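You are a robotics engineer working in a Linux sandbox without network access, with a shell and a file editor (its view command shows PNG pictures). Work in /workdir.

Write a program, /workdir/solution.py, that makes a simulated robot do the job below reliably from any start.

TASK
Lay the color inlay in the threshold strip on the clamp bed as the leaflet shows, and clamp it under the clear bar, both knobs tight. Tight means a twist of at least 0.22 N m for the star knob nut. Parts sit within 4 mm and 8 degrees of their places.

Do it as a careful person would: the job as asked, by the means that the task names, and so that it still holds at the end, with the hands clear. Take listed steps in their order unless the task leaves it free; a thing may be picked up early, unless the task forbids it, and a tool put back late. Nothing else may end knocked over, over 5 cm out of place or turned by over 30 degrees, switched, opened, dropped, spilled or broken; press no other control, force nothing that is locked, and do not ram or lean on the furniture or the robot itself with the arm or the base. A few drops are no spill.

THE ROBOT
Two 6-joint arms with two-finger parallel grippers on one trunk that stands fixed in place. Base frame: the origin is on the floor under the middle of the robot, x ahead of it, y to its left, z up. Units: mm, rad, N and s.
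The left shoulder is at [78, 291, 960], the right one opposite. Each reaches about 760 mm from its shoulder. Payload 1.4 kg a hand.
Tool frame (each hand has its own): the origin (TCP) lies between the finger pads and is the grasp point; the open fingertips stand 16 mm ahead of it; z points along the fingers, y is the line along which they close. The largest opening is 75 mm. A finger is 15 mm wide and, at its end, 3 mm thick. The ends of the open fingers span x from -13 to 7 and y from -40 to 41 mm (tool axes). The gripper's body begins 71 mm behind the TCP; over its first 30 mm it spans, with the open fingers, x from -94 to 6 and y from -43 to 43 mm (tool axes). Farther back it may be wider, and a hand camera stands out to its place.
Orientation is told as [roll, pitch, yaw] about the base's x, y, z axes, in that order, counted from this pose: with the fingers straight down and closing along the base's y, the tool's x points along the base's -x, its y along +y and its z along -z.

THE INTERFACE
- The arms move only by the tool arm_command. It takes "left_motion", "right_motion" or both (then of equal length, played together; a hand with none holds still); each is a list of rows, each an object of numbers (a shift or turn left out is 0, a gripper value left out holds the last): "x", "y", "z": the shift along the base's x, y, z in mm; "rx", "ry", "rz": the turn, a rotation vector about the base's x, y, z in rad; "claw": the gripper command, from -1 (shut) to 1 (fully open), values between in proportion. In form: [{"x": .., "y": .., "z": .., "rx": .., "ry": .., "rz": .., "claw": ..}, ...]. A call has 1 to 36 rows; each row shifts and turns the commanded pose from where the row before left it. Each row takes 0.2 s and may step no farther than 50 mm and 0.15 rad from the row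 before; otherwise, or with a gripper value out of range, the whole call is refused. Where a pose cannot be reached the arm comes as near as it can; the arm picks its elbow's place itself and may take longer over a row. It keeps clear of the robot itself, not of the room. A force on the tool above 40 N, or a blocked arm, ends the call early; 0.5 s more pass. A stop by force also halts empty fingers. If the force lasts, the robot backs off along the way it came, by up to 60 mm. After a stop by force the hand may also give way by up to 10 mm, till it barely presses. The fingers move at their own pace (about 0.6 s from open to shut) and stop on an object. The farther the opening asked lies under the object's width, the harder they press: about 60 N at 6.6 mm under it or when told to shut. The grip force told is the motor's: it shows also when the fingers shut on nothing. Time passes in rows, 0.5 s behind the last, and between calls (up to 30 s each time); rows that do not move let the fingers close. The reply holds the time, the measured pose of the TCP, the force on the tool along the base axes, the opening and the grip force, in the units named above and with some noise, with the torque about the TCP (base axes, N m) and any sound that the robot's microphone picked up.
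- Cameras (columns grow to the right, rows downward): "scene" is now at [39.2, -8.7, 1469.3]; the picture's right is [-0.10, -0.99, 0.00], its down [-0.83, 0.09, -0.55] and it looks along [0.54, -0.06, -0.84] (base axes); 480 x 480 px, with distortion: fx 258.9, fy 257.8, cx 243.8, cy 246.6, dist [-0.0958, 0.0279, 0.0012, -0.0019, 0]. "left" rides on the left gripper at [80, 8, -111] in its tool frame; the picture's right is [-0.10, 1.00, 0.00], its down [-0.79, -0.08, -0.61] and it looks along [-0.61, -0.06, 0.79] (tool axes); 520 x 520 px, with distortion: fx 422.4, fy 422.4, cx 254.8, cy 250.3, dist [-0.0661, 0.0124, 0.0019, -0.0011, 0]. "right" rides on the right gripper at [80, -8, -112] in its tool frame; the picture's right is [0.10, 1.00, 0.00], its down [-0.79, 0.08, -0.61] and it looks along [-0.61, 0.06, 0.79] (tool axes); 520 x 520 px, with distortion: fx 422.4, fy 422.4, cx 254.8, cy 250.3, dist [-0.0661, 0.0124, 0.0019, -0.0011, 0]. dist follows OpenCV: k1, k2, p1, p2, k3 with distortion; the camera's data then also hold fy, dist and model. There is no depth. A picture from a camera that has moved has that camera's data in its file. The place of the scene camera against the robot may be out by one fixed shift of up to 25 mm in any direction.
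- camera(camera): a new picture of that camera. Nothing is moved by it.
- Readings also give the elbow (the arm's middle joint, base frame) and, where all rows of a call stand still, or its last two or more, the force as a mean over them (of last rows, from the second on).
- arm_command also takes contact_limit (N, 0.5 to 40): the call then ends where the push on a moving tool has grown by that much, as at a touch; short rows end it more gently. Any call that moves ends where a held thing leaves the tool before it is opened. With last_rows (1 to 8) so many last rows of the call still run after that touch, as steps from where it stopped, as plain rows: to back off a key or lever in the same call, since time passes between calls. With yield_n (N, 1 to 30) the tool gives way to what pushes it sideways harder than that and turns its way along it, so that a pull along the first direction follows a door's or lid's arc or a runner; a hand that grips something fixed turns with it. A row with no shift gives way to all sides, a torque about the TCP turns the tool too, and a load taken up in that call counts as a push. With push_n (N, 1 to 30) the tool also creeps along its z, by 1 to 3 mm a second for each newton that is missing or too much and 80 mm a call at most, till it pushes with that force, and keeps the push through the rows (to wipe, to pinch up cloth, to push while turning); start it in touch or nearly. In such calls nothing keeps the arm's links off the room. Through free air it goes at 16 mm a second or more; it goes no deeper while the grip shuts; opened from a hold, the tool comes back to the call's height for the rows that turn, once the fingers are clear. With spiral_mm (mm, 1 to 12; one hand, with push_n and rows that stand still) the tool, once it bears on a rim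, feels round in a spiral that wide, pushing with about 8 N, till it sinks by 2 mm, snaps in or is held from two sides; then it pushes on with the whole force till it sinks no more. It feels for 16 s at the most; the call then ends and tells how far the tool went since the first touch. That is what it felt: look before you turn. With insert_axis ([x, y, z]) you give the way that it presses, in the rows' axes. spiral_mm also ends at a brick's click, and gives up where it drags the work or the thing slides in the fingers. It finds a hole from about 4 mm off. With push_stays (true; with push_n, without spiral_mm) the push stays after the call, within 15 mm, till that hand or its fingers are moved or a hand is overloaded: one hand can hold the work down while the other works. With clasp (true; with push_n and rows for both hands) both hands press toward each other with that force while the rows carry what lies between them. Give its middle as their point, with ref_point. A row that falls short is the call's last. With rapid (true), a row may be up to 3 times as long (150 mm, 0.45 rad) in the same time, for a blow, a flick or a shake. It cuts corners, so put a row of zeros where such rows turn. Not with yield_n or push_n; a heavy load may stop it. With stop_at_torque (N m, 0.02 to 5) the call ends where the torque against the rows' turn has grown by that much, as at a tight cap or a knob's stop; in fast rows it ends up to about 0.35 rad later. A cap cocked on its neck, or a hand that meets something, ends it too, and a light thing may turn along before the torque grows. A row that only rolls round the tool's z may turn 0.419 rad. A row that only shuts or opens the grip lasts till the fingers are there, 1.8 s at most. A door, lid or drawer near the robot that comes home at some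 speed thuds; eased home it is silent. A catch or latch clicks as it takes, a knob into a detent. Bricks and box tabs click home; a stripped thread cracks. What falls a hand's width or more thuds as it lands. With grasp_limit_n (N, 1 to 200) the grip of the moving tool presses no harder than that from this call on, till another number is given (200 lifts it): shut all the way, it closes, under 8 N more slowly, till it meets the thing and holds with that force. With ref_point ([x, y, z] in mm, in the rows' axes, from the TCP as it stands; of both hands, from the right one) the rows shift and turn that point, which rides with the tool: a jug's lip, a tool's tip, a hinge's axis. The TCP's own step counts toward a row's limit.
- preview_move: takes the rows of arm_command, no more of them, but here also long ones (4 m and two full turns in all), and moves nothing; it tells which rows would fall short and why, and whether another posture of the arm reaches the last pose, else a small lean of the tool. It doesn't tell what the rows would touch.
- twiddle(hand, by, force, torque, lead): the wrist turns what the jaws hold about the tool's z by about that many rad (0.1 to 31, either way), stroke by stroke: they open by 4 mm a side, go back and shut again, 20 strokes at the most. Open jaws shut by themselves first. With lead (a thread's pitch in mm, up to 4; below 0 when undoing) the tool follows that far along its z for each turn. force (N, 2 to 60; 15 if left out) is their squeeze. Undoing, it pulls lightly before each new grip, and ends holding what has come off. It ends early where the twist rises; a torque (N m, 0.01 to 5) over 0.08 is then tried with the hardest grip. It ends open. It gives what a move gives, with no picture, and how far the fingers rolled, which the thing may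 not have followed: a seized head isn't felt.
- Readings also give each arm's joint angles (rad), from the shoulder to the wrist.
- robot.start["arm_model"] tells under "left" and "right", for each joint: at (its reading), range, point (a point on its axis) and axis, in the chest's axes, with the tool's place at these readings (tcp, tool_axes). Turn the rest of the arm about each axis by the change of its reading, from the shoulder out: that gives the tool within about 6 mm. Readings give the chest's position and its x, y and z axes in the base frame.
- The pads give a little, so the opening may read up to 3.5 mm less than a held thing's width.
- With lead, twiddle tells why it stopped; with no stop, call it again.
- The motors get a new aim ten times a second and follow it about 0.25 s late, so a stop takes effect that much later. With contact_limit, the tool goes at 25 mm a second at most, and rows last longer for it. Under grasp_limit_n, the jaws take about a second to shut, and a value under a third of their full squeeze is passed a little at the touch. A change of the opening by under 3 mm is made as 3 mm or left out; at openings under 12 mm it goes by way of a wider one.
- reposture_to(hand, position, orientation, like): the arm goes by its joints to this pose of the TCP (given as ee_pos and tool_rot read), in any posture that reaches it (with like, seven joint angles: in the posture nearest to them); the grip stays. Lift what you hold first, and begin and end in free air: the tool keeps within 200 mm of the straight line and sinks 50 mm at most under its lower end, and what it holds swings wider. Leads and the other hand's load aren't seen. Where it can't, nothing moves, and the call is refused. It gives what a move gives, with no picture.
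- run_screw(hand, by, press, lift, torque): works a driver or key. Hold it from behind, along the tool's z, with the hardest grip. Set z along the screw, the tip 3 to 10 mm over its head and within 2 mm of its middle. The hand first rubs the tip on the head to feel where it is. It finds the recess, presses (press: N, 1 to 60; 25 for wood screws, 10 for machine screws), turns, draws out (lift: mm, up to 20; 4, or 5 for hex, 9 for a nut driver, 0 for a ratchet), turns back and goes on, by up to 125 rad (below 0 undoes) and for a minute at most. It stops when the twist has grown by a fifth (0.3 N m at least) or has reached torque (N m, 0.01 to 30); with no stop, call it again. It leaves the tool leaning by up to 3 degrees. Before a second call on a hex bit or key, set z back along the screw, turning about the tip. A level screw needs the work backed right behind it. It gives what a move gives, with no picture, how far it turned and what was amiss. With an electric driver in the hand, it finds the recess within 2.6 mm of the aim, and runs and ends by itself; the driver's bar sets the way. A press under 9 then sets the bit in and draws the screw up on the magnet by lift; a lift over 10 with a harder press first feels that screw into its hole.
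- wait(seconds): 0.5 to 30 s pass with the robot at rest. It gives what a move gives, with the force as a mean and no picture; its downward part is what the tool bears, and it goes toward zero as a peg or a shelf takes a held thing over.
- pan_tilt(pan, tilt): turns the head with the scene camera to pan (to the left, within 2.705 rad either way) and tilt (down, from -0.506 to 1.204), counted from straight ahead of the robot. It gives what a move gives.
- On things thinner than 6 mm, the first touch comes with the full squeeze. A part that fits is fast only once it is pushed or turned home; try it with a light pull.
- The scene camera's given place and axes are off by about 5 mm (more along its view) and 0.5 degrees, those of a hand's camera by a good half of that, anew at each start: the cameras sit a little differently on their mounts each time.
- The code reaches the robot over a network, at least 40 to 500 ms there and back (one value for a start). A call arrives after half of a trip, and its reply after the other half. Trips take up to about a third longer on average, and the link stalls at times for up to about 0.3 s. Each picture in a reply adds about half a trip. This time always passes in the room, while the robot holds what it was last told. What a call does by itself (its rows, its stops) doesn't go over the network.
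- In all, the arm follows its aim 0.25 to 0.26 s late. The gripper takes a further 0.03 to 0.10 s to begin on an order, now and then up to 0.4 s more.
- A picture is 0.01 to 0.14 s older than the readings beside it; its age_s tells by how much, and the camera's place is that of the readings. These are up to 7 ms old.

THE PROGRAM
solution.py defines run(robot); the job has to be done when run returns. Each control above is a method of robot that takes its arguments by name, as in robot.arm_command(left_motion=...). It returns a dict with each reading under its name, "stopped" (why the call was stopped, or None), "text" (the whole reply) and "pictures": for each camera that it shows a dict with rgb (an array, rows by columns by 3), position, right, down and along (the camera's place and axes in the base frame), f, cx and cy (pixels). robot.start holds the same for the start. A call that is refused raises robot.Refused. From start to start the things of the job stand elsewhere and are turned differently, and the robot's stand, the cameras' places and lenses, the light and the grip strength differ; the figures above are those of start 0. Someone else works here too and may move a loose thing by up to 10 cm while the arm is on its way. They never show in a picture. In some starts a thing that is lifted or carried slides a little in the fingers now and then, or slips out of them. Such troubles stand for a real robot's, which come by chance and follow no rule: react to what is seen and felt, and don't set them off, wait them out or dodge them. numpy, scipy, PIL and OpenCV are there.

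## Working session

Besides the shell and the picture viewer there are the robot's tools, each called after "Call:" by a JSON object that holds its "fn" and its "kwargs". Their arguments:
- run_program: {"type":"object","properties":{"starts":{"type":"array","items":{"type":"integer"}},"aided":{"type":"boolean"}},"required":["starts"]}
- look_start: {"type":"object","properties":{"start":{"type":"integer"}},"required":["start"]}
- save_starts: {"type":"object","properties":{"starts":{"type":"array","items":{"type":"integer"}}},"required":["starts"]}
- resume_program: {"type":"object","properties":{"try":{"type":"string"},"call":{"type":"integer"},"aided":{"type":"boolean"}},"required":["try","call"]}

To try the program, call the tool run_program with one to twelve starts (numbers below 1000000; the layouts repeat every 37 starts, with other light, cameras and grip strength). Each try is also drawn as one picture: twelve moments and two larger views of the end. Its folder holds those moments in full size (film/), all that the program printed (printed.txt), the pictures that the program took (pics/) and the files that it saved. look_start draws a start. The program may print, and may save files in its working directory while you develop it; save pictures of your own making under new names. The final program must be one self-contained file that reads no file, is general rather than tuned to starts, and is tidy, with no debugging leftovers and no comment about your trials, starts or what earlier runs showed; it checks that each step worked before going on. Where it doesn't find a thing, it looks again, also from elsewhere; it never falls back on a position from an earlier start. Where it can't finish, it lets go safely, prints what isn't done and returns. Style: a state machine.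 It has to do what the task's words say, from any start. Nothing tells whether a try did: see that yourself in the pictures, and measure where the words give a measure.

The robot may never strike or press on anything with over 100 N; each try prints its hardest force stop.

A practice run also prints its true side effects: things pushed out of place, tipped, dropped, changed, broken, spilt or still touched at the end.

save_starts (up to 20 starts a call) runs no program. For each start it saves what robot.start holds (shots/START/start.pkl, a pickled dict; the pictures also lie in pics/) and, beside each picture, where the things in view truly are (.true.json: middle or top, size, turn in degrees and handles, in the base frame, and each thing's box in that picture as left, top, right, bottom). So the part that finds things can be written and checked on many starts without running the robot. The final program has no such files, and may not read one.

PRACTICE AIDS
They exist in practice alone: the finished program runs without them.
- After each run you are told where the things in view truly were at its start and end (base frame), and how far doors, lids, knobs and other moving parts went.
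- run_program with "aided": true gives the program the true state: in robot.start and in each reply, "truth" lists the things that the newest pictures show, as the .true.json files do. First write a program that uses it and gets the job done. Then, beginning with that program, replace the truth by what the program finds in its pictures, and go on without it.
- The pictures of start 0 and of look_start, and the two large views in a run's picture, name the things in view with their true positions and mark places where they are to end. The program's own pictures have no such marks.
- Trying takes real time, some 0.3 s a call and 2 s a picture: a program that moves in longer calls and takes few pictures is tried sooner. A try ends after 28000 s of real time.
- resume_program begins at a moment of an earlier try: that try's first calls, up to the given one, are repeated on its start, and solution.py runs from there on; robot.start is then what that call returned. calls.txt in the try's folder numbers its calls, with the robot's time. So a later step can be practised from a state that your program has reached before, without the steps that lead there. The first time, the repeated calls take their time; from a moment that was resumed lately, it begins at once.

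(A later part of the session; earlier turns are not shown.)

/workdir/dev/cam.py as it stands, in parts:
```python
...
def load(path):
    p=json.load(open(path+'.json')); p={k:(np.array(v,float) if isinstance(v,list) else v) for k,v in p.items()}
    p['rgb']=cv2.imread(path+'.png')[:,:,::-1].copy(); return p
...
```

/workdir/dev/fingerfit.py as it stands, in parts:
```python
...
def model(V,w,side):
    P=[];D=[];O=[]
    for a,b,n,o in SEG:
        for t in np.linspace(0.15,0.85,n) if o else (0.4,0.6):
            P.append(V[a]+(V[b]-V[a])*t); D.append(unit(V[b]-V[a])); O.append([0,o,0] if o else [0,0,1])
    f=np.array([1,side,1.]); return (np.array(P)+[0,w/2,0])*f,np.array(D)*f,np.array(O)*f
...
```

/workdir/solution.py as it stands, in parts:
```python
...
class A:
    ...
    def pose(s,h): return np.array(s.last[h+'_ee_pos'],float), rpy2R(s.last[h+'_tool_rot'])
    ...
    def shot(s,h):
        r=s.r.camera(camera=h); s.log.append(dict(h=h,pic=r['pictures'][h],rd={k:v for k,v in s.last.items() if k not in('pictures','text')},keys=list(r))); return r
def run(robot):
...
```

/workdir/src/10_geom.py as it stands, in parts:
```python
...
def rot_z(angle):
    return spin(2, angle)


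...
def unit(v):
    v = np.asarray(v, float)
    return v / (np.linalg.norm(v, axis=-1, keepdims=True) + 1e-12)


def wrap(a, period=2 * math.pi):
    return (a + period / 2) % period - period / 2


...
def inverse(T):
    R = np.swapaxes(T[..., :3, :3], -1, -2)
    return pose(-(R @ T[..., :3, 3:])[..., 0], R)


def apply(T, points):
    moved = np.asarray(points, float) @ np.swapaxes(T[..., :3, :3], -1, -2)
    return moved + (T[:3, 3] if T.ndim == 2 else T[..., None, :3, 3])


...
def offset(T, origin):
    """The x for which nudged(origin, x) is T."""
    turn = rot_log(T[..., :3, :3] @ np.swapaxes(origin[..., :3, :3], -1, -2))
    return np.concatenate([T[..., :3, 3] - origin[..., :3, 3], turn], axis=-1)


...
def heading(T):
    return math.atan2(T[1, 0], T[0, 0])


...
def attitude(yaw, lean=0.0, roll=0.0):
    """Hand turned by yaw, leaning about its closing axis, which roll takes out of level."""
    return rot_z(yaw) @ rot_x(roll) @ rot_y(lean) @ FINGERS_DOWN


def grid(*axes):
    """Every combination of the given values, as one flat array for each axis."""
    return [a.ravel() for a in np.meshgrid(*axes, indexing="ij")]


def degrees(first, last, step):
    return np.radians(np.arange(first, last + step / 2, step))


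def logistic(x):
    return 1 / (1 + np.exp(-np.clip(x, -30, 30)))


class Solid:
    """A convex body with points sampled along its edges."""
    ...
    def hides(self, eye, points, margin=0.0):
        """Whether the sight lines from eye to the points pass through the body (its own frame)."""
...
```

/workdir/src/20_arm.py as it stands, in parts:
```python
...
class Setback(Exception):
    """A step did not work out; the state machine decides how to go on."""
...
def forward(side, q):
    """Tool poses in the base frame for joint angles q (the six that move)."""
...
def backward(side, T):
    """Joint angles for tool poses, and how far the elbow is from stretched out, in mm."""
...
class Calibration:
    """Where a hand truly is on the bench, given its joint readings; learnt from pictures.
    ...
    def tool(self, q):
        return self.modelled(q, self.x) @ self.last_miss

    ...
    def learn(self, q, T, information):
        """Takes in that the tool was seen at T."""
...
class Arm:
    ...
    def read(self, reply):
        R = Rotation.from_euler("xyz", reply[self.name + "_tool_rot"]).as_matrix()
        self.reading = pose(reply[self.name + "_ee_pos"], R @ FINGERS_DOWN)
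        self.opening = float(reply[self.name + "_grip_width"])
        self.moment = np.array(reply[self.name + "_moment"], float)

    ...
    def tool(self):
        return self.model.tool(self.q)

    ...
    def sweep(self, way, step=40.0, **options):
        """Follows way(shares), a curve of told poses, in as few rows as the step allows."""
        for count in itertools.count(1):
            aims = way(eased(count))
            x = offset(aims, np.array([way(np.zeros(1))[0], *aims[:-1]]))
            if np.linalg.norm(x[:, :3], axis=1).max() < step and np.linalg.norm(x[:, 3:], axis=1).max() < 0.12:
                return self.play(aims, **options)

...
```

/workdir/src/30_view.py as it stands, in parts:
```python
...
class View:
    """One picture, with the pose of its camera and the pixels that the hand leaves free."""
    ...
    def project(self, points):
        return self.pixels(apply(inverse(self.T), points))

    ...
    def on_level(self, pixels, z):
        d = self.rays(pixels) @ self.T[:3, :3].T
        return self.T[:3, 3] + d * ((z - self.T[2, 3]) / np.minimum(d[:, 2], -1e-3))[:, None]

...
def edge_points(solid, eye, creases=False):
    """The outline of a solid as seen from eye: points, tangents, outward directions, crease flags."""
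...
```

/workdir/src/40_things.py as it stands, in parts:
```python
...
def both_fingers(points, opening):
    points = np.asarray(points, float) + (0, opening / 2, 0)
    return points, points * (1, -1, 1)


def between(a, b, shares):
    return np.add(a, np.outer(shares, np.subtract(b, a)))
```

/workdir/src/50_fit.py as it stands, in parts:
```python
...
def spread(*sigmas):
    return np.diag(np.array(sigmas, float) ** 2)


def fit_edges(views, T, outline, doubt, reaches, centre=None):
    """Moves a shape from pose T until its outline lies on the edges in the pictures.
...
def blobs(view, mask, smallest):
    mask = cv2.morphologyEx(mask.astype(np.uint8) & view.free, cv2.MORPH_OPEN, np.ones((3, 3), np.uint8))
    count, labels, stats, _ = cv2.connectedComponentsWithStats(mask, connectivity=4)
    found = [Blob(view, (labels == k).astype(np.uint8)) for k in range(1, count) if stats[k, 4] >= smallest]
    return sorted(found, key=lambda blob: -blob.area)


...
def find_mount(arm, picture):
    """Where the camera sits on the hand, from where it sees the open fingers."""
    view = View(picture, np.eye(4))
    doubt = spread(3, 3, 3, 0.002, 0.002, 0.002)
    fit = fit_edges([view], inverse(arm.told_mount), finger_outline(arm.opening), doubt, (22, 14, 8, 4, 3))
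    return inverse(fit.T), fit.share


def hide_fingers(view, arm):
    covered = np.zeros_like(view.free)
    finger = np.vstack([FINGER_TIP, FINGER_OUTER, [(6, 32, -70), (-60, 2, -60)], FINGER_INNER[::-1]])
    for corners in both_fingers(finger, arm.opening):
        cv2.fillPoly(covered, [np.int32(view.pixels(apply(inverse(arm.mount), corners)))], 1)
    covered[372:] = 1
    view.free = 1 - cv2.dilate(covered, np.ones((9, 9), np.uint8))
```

```bash
cd /workdir && cat > src/60_bench.py <<'E'


# ----------------------------------------------------------------- the bench

PARKED = np.array([-0.85, 0.0, 1.65, 1.5, math.pi / 2, -0.5])
SIGHT_LINE = unit([0.0, -0.28, 1.0])
TABLE_TOP = Solid(box(3000, 3000, -100, TABLE), 1e3)
LEAFLET = Solid([(x, y, z) for x, z in ((205, TABLE), (275, 280), (500, 280), (500, TABLE)) for y in (-330, 330)], 1e3)
STUD_ROOM = [Solid(np.add(box(12, 12, 0, STUD_TOP), (0, y, 0)), 1e3) for y in (STUD_PLACE, -STUD_PLACE)]
FIXED = [(solid, np.eye(4)) for solid in (TABLE_TOP, LEAFLET, BOARD, BED, *STUD_ROOM)]


def finger_points(opening):
    points = []
    for z in (FINGER_LENGTH, 12, 6, 0, -7, -15, -25, -36, -54):
        far = np.interp(z, (-54, -36, 12.4, FINGER_LENGTH), (-68, -51, -7.5, -6.5))
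        thick = np.interp(z, (-54, -12, 13, FINGER_LENGTH), (25, 7.6, 3.3, 2.6))
        points += [(x, y, z) for x in np.linspace(far, 6, int((6 - far) / 9) + 2) for y in (0, thick)]
    return np.vstack(both_fingers(points, opening))


def hand_points(arm, opening):
    """Points on the hand's surface, in the tool frame."""
    body = np.stack(grid(np.linspace(-94, 6, 10), np.linspace(-43, 43, 9), [-71]), axis=1)
    wrist = np.stack(grid([-96, -44, 8], [-48, 0, 48], [-101, -150, -200]), axis=1)
    camera = apply(arm.mount, np.stack(grid([-22, 0, 22], [-22, 0, 22], [4, -40]), axis=1))
    return np.vstack([finger_points(opening), body, wrist, camera])


def clearance(poses, points, obstacles):
    """For each pose of a cloud of points, its least distance from the obstacles."""
    cloud = apply(poses.reshape(-1, 4, 4), points)
    low, high = cloud.min(axis=(0, 1)) - 60, cloud.max(axis=(0, 1)) + 60
    least = np.full(len(cloud), 60.0)
    for solid, T in obstacles:
        corners = apply(T, solid.corners)
        if np.all(corners.max(axis=0) > low) and np.all(corners.min(axis=0) < high):
            planes = solid.planes @ inverse(T)
            gaps = (cloud @ planes[:, :3].T + planes[:, 3]).max(axis=2) - solid.fillet
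            least = np.minimum(least, gaps.min(axis=1))
    return least.reshape(poses.shape[:-2])


def redness(colour):
    return np.log((colour[..., 0] + 4) / (colour[..., 1] + 4))


def warmth(colour):
    return np.log((colour[..., 0] + 4) / (colour[..., 2] + 4))


class Bench:
    """The board with its bed and loose things, as far as they are known, and the arms over it."""

    def __init__(self, robot):
        self.robot = robot
        self.arms = [Arm(robot, "left"), Arm(robot, "right")]
        self.things = []
        self.bed_redness = {}

    def bodies(self, without=()):
        return [(solid, thing.T) for thing in self.things for solid in thing.kind.solids
                if thing.T is not None and thing not in without]

    def obstacles(self, without=()):
        return FIXED + self.bodies(without)

    def unhidden(self, solid, T, eye, others, creases=False, margin=1.5):
        """The solid's outline at T as seen from eye (its own frame), less what the others cover."""
        points, tangents, out, crease = edge_points(solid, eye, creases)
        keep = np.ones(len(points), bool)
        for other, place in others:
            if other is not solid or place is not T:
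                M = inverse(place) @ T
                seen, start = apply(M, points), apply(M, eye)
                keep &= ~other.hides(start, seen + (margin + 2) * unit(start - seen), margin)
        return points[keep], tangents[keep], out[keep], crease[keep]

    def fixture_outline(self, camera):
        least_red, origin = self.bed_redness[camera], np.eye(4)

        def bed(inside, outside):
            red = redness(inside)
            return logistic(15 * (red - least_red)) * logistic(20 * (red - redness(outside) - 0.12))

        def board(inside, outside):
            return logistic(25 * (warmth(inside) - warmth(outside) - 0.12)) * logistic(15 * (least_red - redness(inside)))

        def outline(view, eye, reach):
            covers = [(solid, origin) for solid in (BED, *STUDS)] + self.bodies()
            yield *self.unhidden(BED, origin, eye, covers)[:3], bed
            yield *self.unhidden(BOARD, origin, eye, covers, margin=3)[:3], board
            if reach < 5 and np.linalg.norm(eye) < 450:
                for solid in PINS + STUDS:
                    yield *self.unhidden(solid, origin, eye, covers[1:])[:3], None

        return outline

    def search_bed(self, view, camera, T, doubt):
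        """Finds the bed from afar as the red patch of the right shape."""
        red = redness(cv2.blur(view.image, (3, 3))) * (view.image[..., 0] > 60)
        found = []
        for least_red in (0.22, 0.28, 0.34, 0.40, 0.46, 0.52):
            for blob in blobs(view, red > least_red, 600)[:3]:
                start = T
                if camera == "scene":
                    start = pose(view.on_level([blob.middle], BOARD_HEIGHT)[0], T[:3, :3])
                rough, cost = blob.fit(BED.corners * 1.01, start, doubt)
                if cost < 60:
                    self.bed_redness[camera] = float(np.median(red[blob.mask > 0])) - 0.13
                    fit = fit_edges([view], rough, self.fixture_outline(camera), doubt, (6, 4, 2, 2), start)
                    found.append((fit.count, self.bed_redness[camera], fit))
        if not found or max(f[0] for f in found) < 80:
            return None
        _, self.bed_redness[camera], fit = max(found, key=lambda f: f[0])
        return fit

    def find_bed(self):
        """Places the robot against the bench with the head's camera."""
        for head in (None, (0.0, 0.95), (0.35, 0.9), (-0.35, 0.9), (0.0, 0.7)):
            if head:
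                self.robot.pan_tilt(pan=head[0], tilt=head[1])
            view = View(self.robot.camera(camera="scene")["pictures"]["scene"])
            record(view, "scene")  #dbg
            fit = self.search_bed(view, "scene", np.eye(4), spread(40, 40, 15, 0.012, 0.012, 0.15))
            if fit:
                log("bed", fit.T[:3, 3], np.degrees(heading(fit.T)), fit.share, fit.count, self.bed_redness)  #dbg
                place = pose([*fit.T[:2, 3], (fit.T[2, 3] + BOARD_HEIGHT) / 2], rot_z(heading(fit.T)))
                for arm in self.arms:
                    arm.model = Calibration(arm.side, inverse(place))
                return
        raise Setback("the clamp bed is not in sight")

    def look(self, arm):
        """A picture from the hand, its place pinned down by the bed and board where they show."""
        view = View(self.robot.camera(camera=arm.name)["pictures"][arm.name])
        arm.reading = view.told @ inverse(arm.told_mount)
        arm.model.last_miss = np.eye(4)
        hide_fingers(view, arm)
        view.T = arm.tool @ arm.mount
        self.carry(arm)
        to_origin = np.eye(6)
        to_origin[:3, 3:] = np.cross(np.eye(3), arm.tool[:3, 3])
        doubt = to_origin @ arm.model.doubt(arm.q) @ to_origin.T
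        if arm.name in self.bed_redness:
            pixels = np.clip(2.5 * self.pixel_doubt(view, doubt), 5, 48)
            reaches = [*np.geomspace(pixels, 2, 2 + int(math.log2(pixels))), 2]
            fit = fit_edges([view], np.eye(4), self.fixture_outline(arm.name), doubt, reaches)
        else:
            fit = self.search_bed(view, arm.name, np.eye(4), doubt)
        view.pinned = fit is not None and fit.count >= 25 and fit.share > 0.4
        before = arm.tool  #dbg
        if view.pinned:
            view.T = inverse(fit.T) @ view.T
            arm.model.learn(arm.q, view.T @ inverse(arm.mount), to_origin.T @ fit.information @ to_origin)
            self.carry(arm)
        log("look", len(VIEWS), arm.name, fit and (round(fit.share, 2), fit.count), "at", arm.tool[:3, 3], "moved", show(offset(arm.tool, before)))  #dbg
        record(view, arm.name, arm)  #dbg
        return view

    @staticmethod
    def pixel_doubt(view, doubt):
        """How many pixels the bench may lie from where the picture should show it."""
        point = view.on_level([(view.size[0] / 2, 150)], 0)[0]
        J = np.c_[np.eye(3), -np.cross(np.eye(3), point)]
        return math.sqrt(np.trace(J @ doubt @ J.T)) * view.focal[0] / np.linalg.norm(point - view.T[:3, 3])

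    @staticmethod
    def carry(arm):
        if arm.held:
            arm.held.T = arm.tool @ arm.in_hand

    def moving_points(self, arm, opening=None):
        points = hand_points(arm, arm.opening if opening is None else opening)
        if arm.held:
            points = np.vstack([points, apply(arm.in_hand, arm.held.kind.surface)])
        return points

    def travel(self, arm, T, opening=None, step=42.0):
        """Goes to T through free air, by the joints, lifting the shoulder as far as things require."""
        start, (end, reachable) = backward(arm.side, arm.aim)[0], arm.model.joints(T)
        if not reachable:
            raise Setback(f"the {arm.name} arm does not reach there")
        points, obstacles = self.moving_points(arm), self.obstacles([arm.held])

        def joints(shares, lift):
            q = between(start, end, logistic(9 * (shares - 0.5)) * 1.0225 - 0.01125 if lift else shares)
            q[:, 1] -= lift * np.sin(math.pi * shares) ** 0.7
            return q

        shares, ways = np.linspace(0, 1, 25), []
        for lift in (0, 0.06, 0.12, 0.2, 0.3, 0.45):
            room = clearance(arm.model.tool(joints(shares, lift)), points, obstacles)
            wanted = np.minimum(22, np.minimum(room[0] + 90 * shares, room[-1] + 90 * (1 - shares)) - 4)
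            ways.append((min(0, (room - wanted).min()), -lift))
            if ways[-1][0] == 0:
                break
        lift = -max(ways)[1]
        arm.sweep(lambda shares: forward(arm.side, joints(np.clip(shares, 0, 1), lift)), step, rest=2, opening=opening)
        self.carry(arm)

    def park(self, arm):
        if abs(arm.q - PARKED).max() > 0.1:
            self.travel(arm, arm.model.tool(PARKED))

    def use(self, arm):
        """Clears the bench of the other arm."""
        self.park(self.other(arm))

    def other(self, arm):
        return self.arms[arm is self.arms[0]]

    def vantage(self, arm, point, away, yaw=None, slant=0.0, obstacles=()):
        """A pose from which the hand's camera has the point in clear sight, or None."""
        yaws, leans, ranges = grid(degrees(-180, 170, 10), degrees(-45, 30, 7.5), away * np.array([1, 1.2, 1.45]))
        R = attitude(yaws, leans)
        sight = R @ arm.mount[:3, :3] @ SIGHT_LINE
        poses = pose(point - ranges[:, None] * sight - R @ arm.mount[:3, 3], R)
        q, reachable = arm.model.joints(poses)
        cost = 2 * abs(np.arccos(-sight[:, 2]) - slant) + 3 * (ranges / away - 1)
        cost += 0.25 * np.linalg.norm(q - arm.q, axis=1) if yaw is None else abs(wrap(yaws - yaw))
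        points, obstacles = self.moving_points(arm), self.obstacles([arm.held]) + list(obstacles)
        for k in np.argsort(cost + 1e3 * ~reachable)[:min(80, reachable.sum())]:
            if clearance(poses[k], points, obstacles) > 25:
                return poses[k]
        return None

    def look_at(self, arm, point, away, yaw=None, slant=0.0):
        T = self.vantage(arm, np.array(point, float), away, yaw, slant)
        if T is None:
            return None
        self.use(arm)
        self.travel(arm, T)
        return self.look(arm)
E
cat > dev/debug.py <<'E'


import pickle, time as _time
VIEWS = []
_LOG = []
np.set_printoptions(precision=1, suppress=True, linewidth=200)
def log(*a):
    if not _LOG: _LOG.append(open("dbg.txt", "w"))
    print(*[round(float(x), 2) if isinstance(x, (float, np.floating)) else x for x in a], file=_LOG[0], flush=True)
def show(x):
    return np.r_[x[:3], np.degrees(x[3:])]
def record(view, name, arm=None):
    d = dict(name=name, rgb=view.image.astype(np.uint8), T=view.T.copy(), told=view.told, focal=view.focal, centre=view.centre, dist=view.dist, free=np.packbits(view.free))
    if arm is not None:
        d.update(tool=arm.tool, mount=arm.mount, opening=arm.opening, q=arm.q, base=arm.model.base, pinned=view.pinned)
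    view.index = len(VIEWS)
    VIEWS.append(None)
    with open("views.pkl", "ab") as f: pickle.dump(d, f)
E
cat > dev/build.sh <<'E'
#!/bin/bash
# usage: build.sh final | build.sh [extra files]
cd /workdir
if [ "$1" = final ]; then cat src/*.py | grep -v '#dbg$' > solution.py; else cat src/*.py dev/debug.py "$@" > solution.py; fi
python3 -c "compile(open('solution.py').read(),'s','exec')" && wc -l solution.py
E
chmod +x dev/build.sh
cat > dev/t_survey.py <<'E'
def run(robot):
    b = Bench(robot)
    for arm in b.arms:
        arm.mount, share = find_mount(arm, robot.start["pictures"][arm.name])
        q0 = arm.q
        arm.sweep(lambda s: forward(arm.side, between(q0, PARKED, s)))
    b.find_bed()
    for arm in b.arms:
        s = arm.side
        for point, away, yaw, slant in [((0, -20*s, 10), 430, 0, 0.3), ((0, -100*s, 10), 260, -1.2*s, 0.2), ((0, -100*s, 10), 250, 1.6*s, 0.5),
                ((-130, -40*s, 0), 380, 0, 0), ((130, -70*s, 0), 380, 0, 0.3), ((0, -60*s, 10), 230, 0, 0.6),
                ((-120, -320*s, 0), 380, 0, 0), ((70, -320*s, 0), 380, 0, 0.1)]:
            if b.look_at(arm, point, away, yaw, slant) is None: log("no vantage", point)
        log(np.degrees(arm.model.x[:12]), arm.model.x[12:15])
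    print("ok")
E
cat > dev/lib.py <<'E'
import glob,pickle,json,sys,time
for _f in sorted(glob.glob('/workdir/src/*.py')): exec(compile(open(_f).read(),_f,'exec'))
np.set_printoptions(precision=1,suppress=True,linewidth=170)
VIEWS=[]; QUIET=[False]
def log(*a):
    if not QUIET[0]: print(*[round(float(x), 2) if isinstance(x, (float, np.floating)) else x for x in a])
def show(x): return np.r_[x[:3], np.degrees(x[3:])]
def record(*a): pass
def loadpic(path):
    p=json.load(open(path+'.json')); p['rgb']=cv2.imread(path+'.png')[:,:,::-1].copy(); return p
def loadviews(folder):
    out=[]
    with open(folder+'/views.pkl','rb') as f:
        while True:
            try: d=pickle.load(f)
            except EOFError: return out
            t=d['told']; v=View(dict(rgb=d['rgb'],f=d['focal'][0],fy=d['focal'][1],cx=d['centre'][0],cy=d['centre'][1],dist=d['dist'],position=t[:3,3],right=t[:3,0],down=t[:3,1],along=t[:3,2]),d['T'])
            v.free=np.unpackbits(d['free']).reshape(v.free.shape); v.d=d; v.name=d['name']; v.index=len(out); out.append(v)
def canvas(view,s=1): return cv2.resize(view.image[:,:,::-1].clip(0,255).astype(np.uint8),None,fx=s,fy=s,interpolation=cv2.INTER_CUBIC)
def dots(im,px,s=1,col=(0,255,0),r=0):
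    for u,v in px:
        if abs(u)<2000 and abs(v)<2000: cv2.circle(im,(int(round((u+.5)*s-.5)),int(round((v+.5)*s-.5))),r,col,-1)
def draw(im,v,solid,T,s=1,col=(0,255,0),creases=False):
    dots(im,v.project(apply(T,edge_points(solid,apply(inverse(T),v.T[:3,3]),creases)[0])),s,col)
def tile(ims,n,path='/tmp/m.png'):
    ims=list(ims)
    while len(ims)%n: ims.append(np.zeros_like(ims[0]))
    cv2.imwrite(path,np.vstack([np.hstack(ims[i:i+n]) for i in range(0,len(ims),n)]))
BEDS={0:(567,-70),1:(517,-20),2:(517,30),3:(517,-20),4:(417,-70),5:(517,80),6:(567,30),7:(567,-20),8:(467,-20),9:(567,-20),10:(567,-20),11:(517,80),12:(567,-70),13:(467,-120),14:(467,-20),15:(517,30),16:(567,-70),17:(517,30),18:(467,80),19:(517,-70)}
def truth(s):
    t=json.load(open(f'/workdir/shots/{s%37}/pics/000_scene.true.json'))['things']
    for x in t: x['p']=np.array(x['centre'])-[*BEDS[s%37],752]
    return t
E
cat > /tmp/a.py <<'E'
exec(open('/workdir/dev/lib.py').read())
class R:
    def camera(s,camera): return s.start
    def pan_tilt(s,**k): pass
print(forward(1,PARKED))
for s in range(20):
    r=R(); r.start=pickle.load(open(f'/workdir/shots/{s}/start.pkl','rb'))
    b=Bench(r); t=time.time(); print(s,BEDS[s],end=' ')
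    try: b.find_bed()
    except Setback as e: print(e)
print(time.time()-t)
E
python3 /tmp/a.py
```

```text
[[  -0.9    0.3   -0.   195. ]
 [   0.3    0.9    0.  -485.5]
 [   0.     0.    -1.  1024.5]
 [   0.     0.     0.     1. ]]
0 (567, -70) bed [585.3 -79.8 750.8] 0.43 0.8 475 {'scene': 0.26519762992858886}
1 (517, -20) bed [512.4 -26.5 761. ] -0.22 0.89 525 {'scene': 0.26142268896102905}
2 (517, 30) bed [498.8  38.9 749.4] -0.37 0.94 554 {'scene': 0.27869373083114624}
3 (517, -20) bed [514.7  -6.  767.2] -0.0 0.91 539 {'scene': 0.24218737602233886}
4 (417, -70) bed [427.9 -61.4 754.5] 0.02 0.84 499 {'scene': 0.31573181867599487}
5 (517, 80) bed [516.2  87.1 766.3] -0.33 0.89 524 {'scene': 0.231912339925766}
6 (567, 30) bed [571.2  20.5 751.6] -0.44 0.89 525 {'scene': 0.2589576196670532}
7 (567, -20) bed [576.8  -8.  760.5] 0.21 0.84 496 {'scene': 0.23487269401550293}
8 (467, -20) bed [477.2 -28.4 759.5] -0.57 0.84 497 {'scene': 0.2139810276031494}
9 (567, -20) bed [599.5  89.4 730.4] -0.89 0.57 338 {'scene': 0.33836116909980773}
10 (567, -20) bed [571.5  -4.  746.3] -0.03 0.62 367 {'scene': 0.29525792121887207}
11 (517, 80) bed [526.2  74.7 754.3] 0.05 0.88 521 {'scene': 0.19263743877410888}
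12 (567, -70) bed [589.  -84.6 751. ] -0.2 0.91 538 {'scene': 0.2914887320995331}
13 (467, -120) bed [ 470.6 -128.7  760.1] -0.68 0.78 463 {'scene': 0.22724109411239624}
14 (467, -20) bed [467.1   5.6 757.2] -0.2 0.84 500 {'scene': 0.2632429552078247}
15 (517, 30) bed [524.   39.2 765.9] -0.07 0.89 529 {'scene': 0.2534441900253296}
16 (567, -70) bed [569.2 -59.7 755.9] -0.62 0.86 507 {'scene': 0.3254665684700012}
17 (517, 30) bed [523.7  22.8 756.7] 0.05 0.95 562 {'scene': 0.2491201114654541}
18 (467, 80) bed [470.4  92.  764.3] 0.06 0.8 470 {'scene': 0.2731149744987488}
19 (517, -70) bed [517.5 -73.2 762.4] -0.72 0.93 549 {'scene': 0.22813727974891662}
0.08109784126281738
```

```bash
cd /workdir && dev/build.sh dev/t_survey.py
```

```text
929 solution.py
```

Call:
{"fn": "run_program", "kwargs": {"starts": [0,4]}}

```text
start 0: the program crashed; ended at 40 s after 19 calls; force stops 0; side effects: none; picture: runs/008_start0/film.png
truly, at the start (base frame, mm): grooved threshold strip middle [418.0, -133.0, 758.0], turned 84.0 degrees; blue inlay piece middle [563.0, 237.0, 758.0], turned 37.0 degrees; blue inlay piece middle [561.0, -391.0, 758.0], turned -163.0 degrees; brown inlay piece middle [637.0, -390.0, 758.0], turned -166.0 degrees; brown inlay piece middle [374.0, -341.0, 750.0], turned 48.0 degrees; green inlay piece middle [467.0, -441.0, 758.0], turned 116.0 degrees; green inlay piece middle [408.0, 228.0, 758.0], turned -170.0 degrees; pink inlay piece middle [644.0, 197.0, 758.0], turned -41.0 degrees; pink inlay piece middle [418.0, 326.0, 758.0], turned 1.0 degrees; black inlay piece middle [481.0, 302.0, 758.0], turned -128.0 degrees; black inlay piece middle [498.0, -344.0, 758.0], turned -97.0 degrees; clear pressure bar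 middle [721.0, -102.0, 755.0], turned 106.0 degrees; star knob nut middle [433.0, 172.0, 763.0], turned -160.0 degrees; star knob nut middle [601.0, -285.0, 763.0], turned -172.0 degrees; inlay parts board middle [547.0, -70.0, 746.0], turned -90.0 degrees; inlay clamp bed middle [567.0, -70.0, 782.0], turned -90.0 degrees
truly, at the end (base frame, mm): grooved threshold strip middle [418.0, -133.0, 758.0], turned 84.0 degrees; blue inlay piece middle [563.0, 237.0, 758.0], turned 37.0 degrees; blue inlay piece middle [561.0, -391.0, 758.0], turned -163.0 degrees; brown inlay piece middle [637.0, -390.0, 758.0], turned -166.0 degrees; brown inlay piece middle [374.0, -341.0, 750.0], turned 48.0 degrees; green inlay piece middle [467.0, -441.0, 758.0], turned 116.0 degrees; green inlay piece middle [408.0, 228.0, 758.0], turned -170.0 degrees; pink inlay piece middle [644.0, 197.0, 758.0], turned -41.0 degrees; pink inlay piece middle [418.0, 326.0, 758.0], turned 1.0 degrees; black inlay piece middle [481.0, 302.0, 758.0], turned -128.0 degrees; black inlay piece middle [498.0, -344.0, 758.0], turned -97.0 degrees; clear pressure bar middle [721.0, -102.0, 755.0], turned 106.0 degrees; star knob nut middle [433.0, 172.0, 763.0], turned -160.0 degrees; star knob nut middle [601.0, -285.0, 763.0], turned -172.0 degrees; towel middle [733.0, 456.0, 763.0], its own corners [[814.0, 477.0, 761.0], [656.0, 523.0, 745.0], [643.0, 443.0, 745.0], [813.0, 393.0, 779.0]], 23% lying open; towel tub middle [732.0, 458.0, 770.0], turned -90.0 degrees
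Traceback (most recent call last):
  File "solution.py", line 927, in run
    if b.look_at(arm, point, away, yaw, slant) is None: log("no vantage", point)
       ~~~~~~~~~^^^^^^^^^^^^^^^^^^^^^^^^^^^^^^
  File "solution.py", line 894, in look_at
    self.use(arm)
    ~~~~~~~~^^^^^
  File "solution.py", line 870, in use
    self.park(self.other(arm))
    ~~~~~~~~~^^^^^^^^^^^^^^^^^
  File "solution.py", line 866, in park
    self.travel(arm, arm.model.tool(PARKED))
    ~~~~~~~~~~~^^^^^^^^^^^^^^^^^^^^^^^^^^^^^
  File "solution.py", line 845, in travel
    raise Setback(f"the {arm.name} arm does not reach there")
<run_path>.Setback: the left arm does not reach there

start 4: the program crashed; ended at 38 s after 19 calls; force stops 0; side effects: none; picture: runs/008_start4/film.png
truly, at the start (base frame, mm): grooved threshold strip middle [258.0, -49.0, 758.0], turned 96.0 degrees; blue inlay piece middle [252.0, 296.0, 758.0], turned 8.0 degrees; blue inlay piece middle [358.0, -499.0, 746.0], turned -15.0 degrees; brown inlay piece middle [425.0, -305.0, 758.0], turned 155.0 degrees; brown inlay piece middle [503.0, -394.0, 758.0], turned 75.0 degrees; green inlay piece middle [263.0, -491.0, 750.0], turned 44.0 degrees; green inlay piece middle [442.0, 234.0, 758.0], turned -112.0 degrees; pink inlay piece middle [466.0, 305.0, 758.0], turned 112.0 degrees; pink inlay piece middle [327.0, 169.0, 758.0], turned -36.0 degrees; black inlay piece middle [386.0, 326.0, 758.0], turned -52.0 degrees; black inlay piece middle [322.0, -363.0, 758.0], turned 138.0 degrees; clear pressure bar middle [578.0, 71.0, 755.0], turned 72.0 degrees; star knob nut middle [412.0, 173.0, 763.0], turned -76.0 degrees; star knob nut middle [413.0, -391.0, 763.0], turned -113.0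 degrees; inlay clamp bed middle [417.0, -70.0, 782.0], turned -90.0 degrees; inlay parts board middle [397.0, -70.0, 746.0], turned -90.0 degrees
truly, at the end (base frame, mm): grooved threshold strip middle [258.0, -49.0, 758.0], turned 96.0 degrees; blue inlay piece middle [252.0, 296.0, 758.0], turned 8.0 degrees; blue inlay piece middle [358.0, -499.0, 746.0], turned -15.0 degrees; brown inlay piece middle [425.0, -305.0, 758.0], turned 155.0 degrees; brown inlay piece middle [503.0, -394.0, 758.0], turned 75.0 degrees; green inlay piece middle [263.0, -491.0, 750.0], turned 44.0 degrees; green inlay piece middle [442.0, 234.0, 758.0], turned -112.0 degrees; pink inlay piece middle [466.0, 305.0, 758.0], turned 112.0 degrees; pink inlay piece middle [327.0, 169.0, 758.0], turned -36.0 degrees; black inlay piece middle [386.0, 326.0, 758.0], turned -52.0 degrees; black inlay piece middle [322.0, -363.0, 758.0], turned 138.0 degrees; clear pressure bar middle [578.0, 71.0, 755.0], turned 72.0 degrees; star knob nut middle [412.0, 173.0, 763.0], turned -76.0 degrees; star knob nut middle [413.0, -391.0, 763.0], turned -113.0 degrees; towel middle [583.0, 455.0, 763.0], its own corners [[664.0, 477.0, 761.0], [506.0, 523.0, 745.0], [493.0, 442.0, 745.0], [663.0, 393.0, 779.0]], 23% lying open; towel tub middle [582.0, 458.0, 770.0], turned -90.0 degrees
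Traceback (most recent call last):
  File "solution.py", line 927, in run
    if b.look_at(arm, point, away, yaw, slant) is None: log("no vantage", point)
       ~~~~~~~~~^^^^^^^^^^^^^^^^^^^^^^^^^^^^^^
  File "solution.py", line 894, in look_at
    self.use(arm)
    ~~~~~~~~^^^^^
  File "solution.py", line 870, in use
    self.park(self.other(arm))
    ~~~~~~~~~^^^^^^^^^^^^^^^^^
  File "solution.py", line 866, in park
    self.travel(arm, arm.model.tool(PARKED))
    ~~~~~~~~~~~^^^^^^^^^^^^^^^^^^^^^^^^^^^^^
  File "solution.py", line 845, in travel
    raise Setback(f"the {arm.name} arm does not reach there")
<run_path>.Setback: the left arm does not reach there
```

```bash
cd /workdir && sed -i 's/^PARKED = .*/PARKED = np.array([-0.85, 0.08, 1.65, 1.35, math.pi \/ 2, -0.5])/' src/60_bench.py && sed -i 's/            if fit:$/            if fit and fit.share > 0.65:/' src/60_bench.py && cat runs/008_start0/dbg.txt runs/008_start4/dbg.txt && cat > dev/sheet.py <<'E'
exec(open('/workdir/dev/lib.py').read())
V=loadviews(sys.argv[1]); idx=eval(sys.argv[2]) if len(sys.argv)>2 else range(len(V)); ims=[]
for i in idx:
    v=V[i]; im=canvas(v)
    if v.name!='scene':
        if len(sys.argv)<4:
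            for s in [BED,BOARD,*STUDS]: draw(im,v,s,np.eye(4))
        im=im[:380][::-1,::-1].copy()
    else: im=cv2.copyMakeBorder(im[50:430],0,0,20,20,0)
    cv2.putText(im,f'{i} {v.name}',(5,370),0,.6,(255,0,0),2); ims.append(im)
tile(ims,3)
E
python3 dev/sheet.py runs/008_start0; dev/build.sh dev/t_survey.py
```

```text
bed [570.7 -68.  769.1] -0.12 0.88 522 {'scene': 0.2644152593612671}
look 1 left (0.96, 559) at [-184.9   31.2  249.8] moved [-1.   3.8  2.6 -0.5 -0.4  1.1]
look 2 left (0.9, 225) at [ -7.6 146.8 134.9] moved [ 1.4 -1.9  1.5 -0.3 -0.5 -0.1]
look 3 left (0.91, 507) at [-17.8 157.9 119.5] moved [ 2.1  2.  -0.2 -0.1  0.6  0.3]
look 4 left (0.86, 253) at [-249.7   44.4  211.8] moved [ 2.5  0.1 -1.6  0.1 -0.1 -0. ]
look 5 left (0.6, 174) at [-51.2  72.3 181.4] moved [-2.   0.5 -0.7  0.1 -0.1 -0. ]
look 6 left (0.58, 203) at [-43.7  65.5 101.7] moved [-0.5  0.1 -2.4  0.1 -0.1 -0.1]
look 7 left (0.94, 181) at [-209.1  324.5  232.9] moved [ 1.6  0.2  0.3 -0.1 -0.3 -0. ]
look 8 left (0.87, 117) at [-53.9 321.2 219.6] moved [ 0.4 -1.5  1.  -0.5 -0.2 -0.2]
[-0.3  0.3 -2.1  0.6 -0.3  0.8  0.  -0.   0.2  1.4 -0.5 -0.1] [-0.1  2.6 -5.6]
bed [427.7 -61.4 754.7] 0.05 0.86 510 {'scene': 0.3103931498527527}
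look 1 left (0.97, 561) at [-154.    26.3  262.7] moved [-1.3 -2.  -2.3 -2.6 -2.4 -0.8]
look 2 left (0.94, 220) at [ -1.  104.9 140.4] moved [ 0.   5.9  2.2 -0.7 -0.6 -0.1]
look 3 left (0.89, 362) at [  1.1 132.4 126.3] moved [ 1.5  1.1  0.4 -0.3  0.5  0.3]
look 4 left (0.83, 222) at [-220.8   43.8  224.4] moved [ 1.7  1.  -0.8  0.  -0.1  0.1]
look 5 left (0.79, 184) at [-23.2  75.2 196.8] moved [-2.  -1.  -0.7 -0.  -0.2 -0.2]
look 6 left (0.95, 295) at [-26.4  60.5 106.9] moved [ 1.4  0.7 -0.8  0.1  0.  -0. ]
look 7 left (0.89, 163) at [-176.5  324.1  240.3] moved [ 4.8  1.6  2.4 -0.3 -0.3 -0. ]
look 8 left (0.95, 123) at [-27.5 322.7 228.9] moved [-0.9 -0.5  1.1 -0.2  0.2 -0.1]
[-0.2 -1.2  0.2 -3.5 -1.  -1.   0.   0.1  0.1  0.9  0.4 -0.4] [-4.5  8.1 -7.2]
929 solution.py
```

View /tmp/m.png

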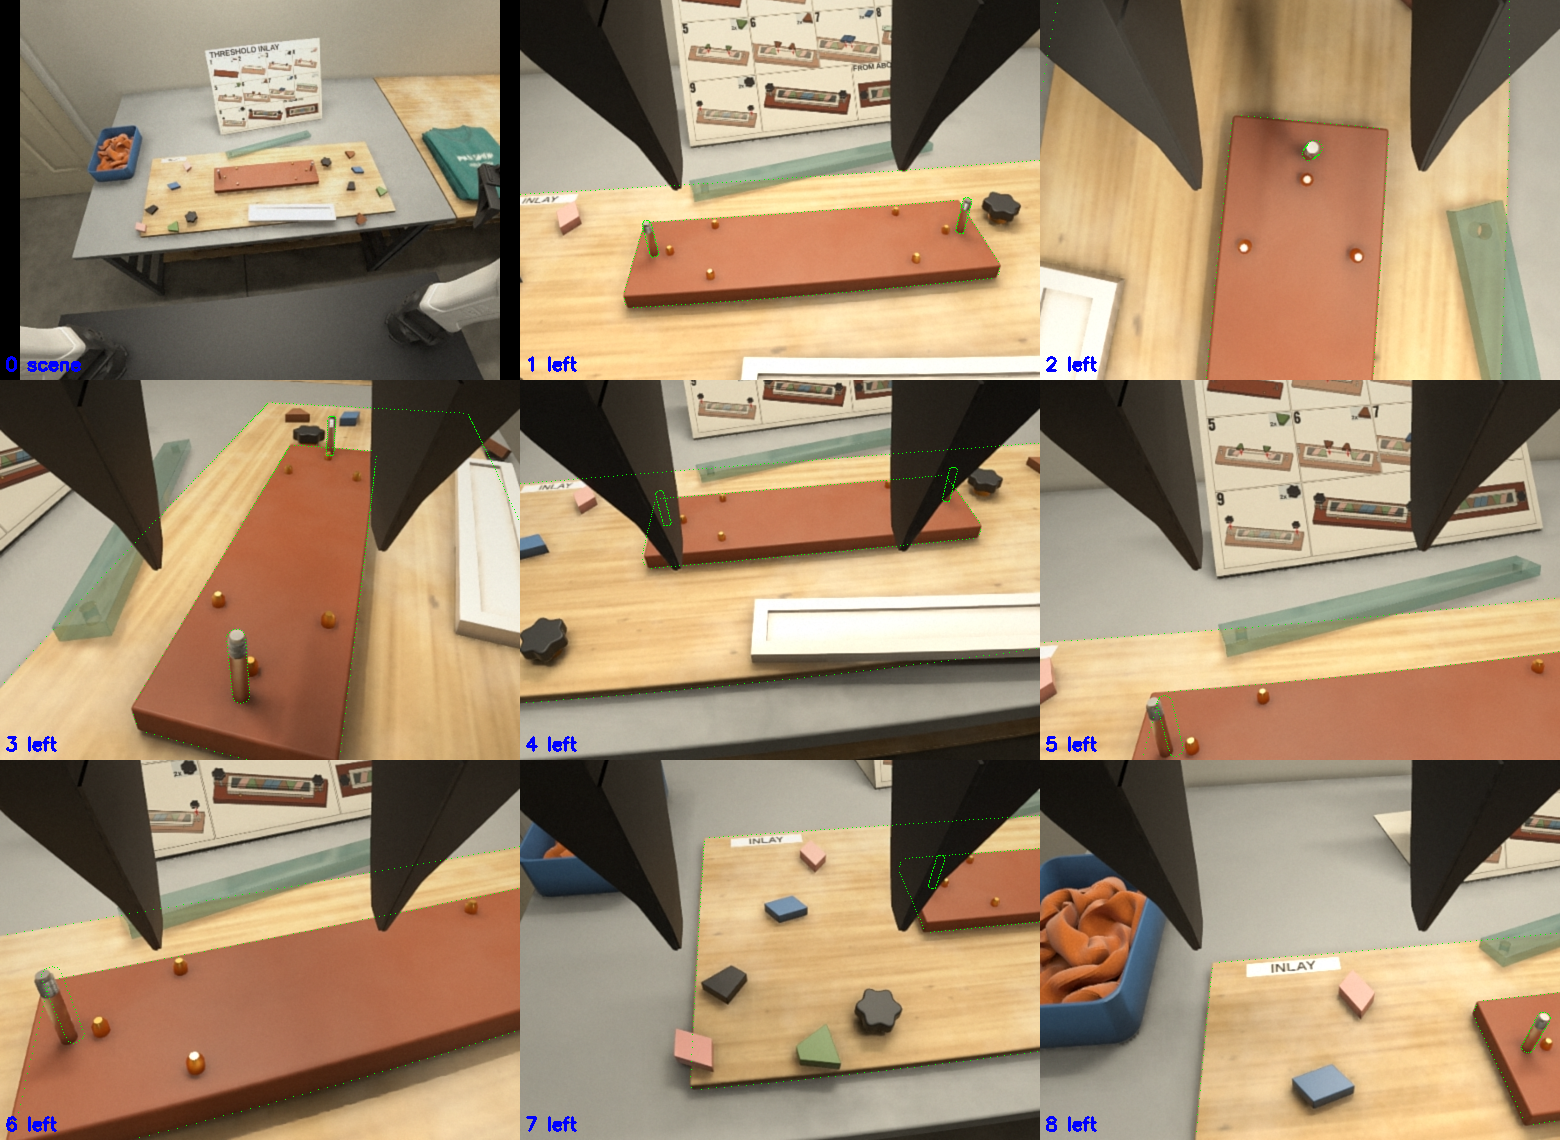

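```bash
cd /workdir && cat > /tmp/a.py <<'E'
exec(open('/workdir/dev/lib.py').read())
class R: pass
r=R(); r.start=pickle.load(open(f'/workdir/shots/0/start.pkl','rb')); b=Bench(r)
V=loadviews('runs/008_start0'); b.search_bed(V[1],'left',np.eye(4),spread(10,10,10,.02,.02,.02)); print(b.bed_redness)
ims=[]
for v in V[1:]:
    f=fit_edges([v],np.eye(4),b.fixture_outline('left'),spread(10,10,10,.03,.03,.03),(30,20,12,8,4,2,2))
    T=inverse(f.T)@v.T; t1=T@inverse(v.d['mount']); print(v.index,'%.2f'%f.share,f.count,show(offset(t1,v.d['tool'])),np.degrees(v.d['q']),'dq',np.degrees(backward(-1,inverse(v.d['base'])@t1)[0]-v.d['q']))
    if v.index in(5,6):
        im=canvas(v,2)
        for P,D,O,l in b.fixture_outline('left')(v,v.T[:3,3],20):
            at=v.project(P); dots(im,at,2,(255,0,0),1)
        v.T=T
        for P,D,O,l in b.fixture_outline('left')(v,v.T[:3,3],2): dots(im,v.project(P),2,(0,255,0),1)
        ims.append(im[:500,520:][::-1,::-1])
tile(ims,2)
E
python3 /tmp/a.py
```

```text
{'left': 0.32328402519226074}
1 0.96 559 [-0. -0.  0.  0.  0.  0.] [ 48.1  45.   34.7  85.  106.2  45.5] dq [-0.2 -2.4  3.8 -1.8  0.2  0.9]
2 0.90 225 [-0.   0.1 -0.1 -0.1 -0.  -0. ] [ 12.3  53.2  58.   57.3  62.4 113.6] dq [-0.4 -1.7  2.4 -1.8 -0.1  0.6]
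3 0.90 505 [ 0.2  0.1  0.2 -0.   0.2  0. ] [ 21.7  62.4  33.3  69.4  72.8 -46.8] dq [-0.8 -0.5 -0.1  0.3 -0.2  0.7]
4 0.87 252 [ 1.1 -4.4 -6.1  0.1 -0.7  0.2] [ 51.6  31.5  64.9  74.9 101.4  49.1] dq [-0.  -0.4  2.  -2.2  0.9  1.2]
5 0.96 278 [-0.2 -4.  -0.4 -0.4 -0.1 -0.5] [ 35.8  56.7  31.7  66.7 106.3  30.9] dq [-0.2 -3.8  6.6 -3.7 -0.1  0.5]
6 0.95 335 [-0.2 -3.2  1.  -0.   0.2 -0.1] [34.4 69.1 24.2 66.6 98.9 21.6] dq [-0.2 -2.6  4.3 -2.2  0.1  0.6]
7 0.94 181 [-0.2  0.5 -1.4 -0.1 -0.2 -0. ] [ 8.5 10.8 89.5 73.3 91.4  7.1] dq [-0.9 -1.1  0.9 -1.  -0.3  0.2]
8 0.99 132 [-0.1 -2.3  2.   0.3  0.2  0.3] [ 6.4 43.4 45.  77.4 91.7  5. ] dq [-0.3 -1.1  0.3  0.1 -0.2  0.9]
```

View /tmp/m.png

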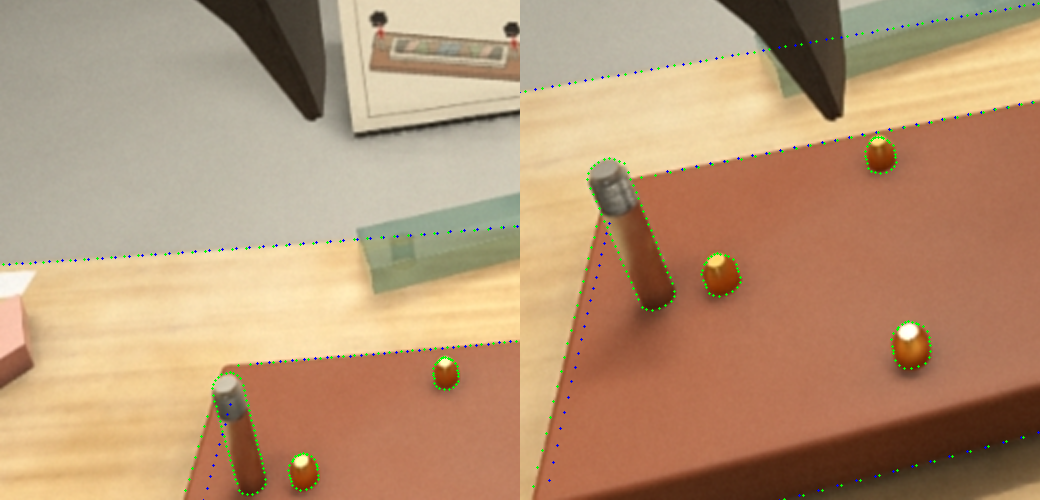

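```bash
cd /workdir && python3 - <<'E'
s=open('src/60_bench.py').read()
s=s.replace("doubt = to_origin @ arm.model.doubt(arm.q) @ to_origin.T","doubt = 3 * to_origin @ arm.model.doubt(arm.q) @ to_origin.T")
s=s.replace("np.clip(2.5 * self.pixel_doubt(view, doubt), 5, 48)","np.clip(2.5 * self.pixel_doubt(view, doubt), 12, 48)")
open('src/60_bench.py','w').write(s)
E
dev/build.sh dev/t_survey.py
```

```text
929 solution.py
```

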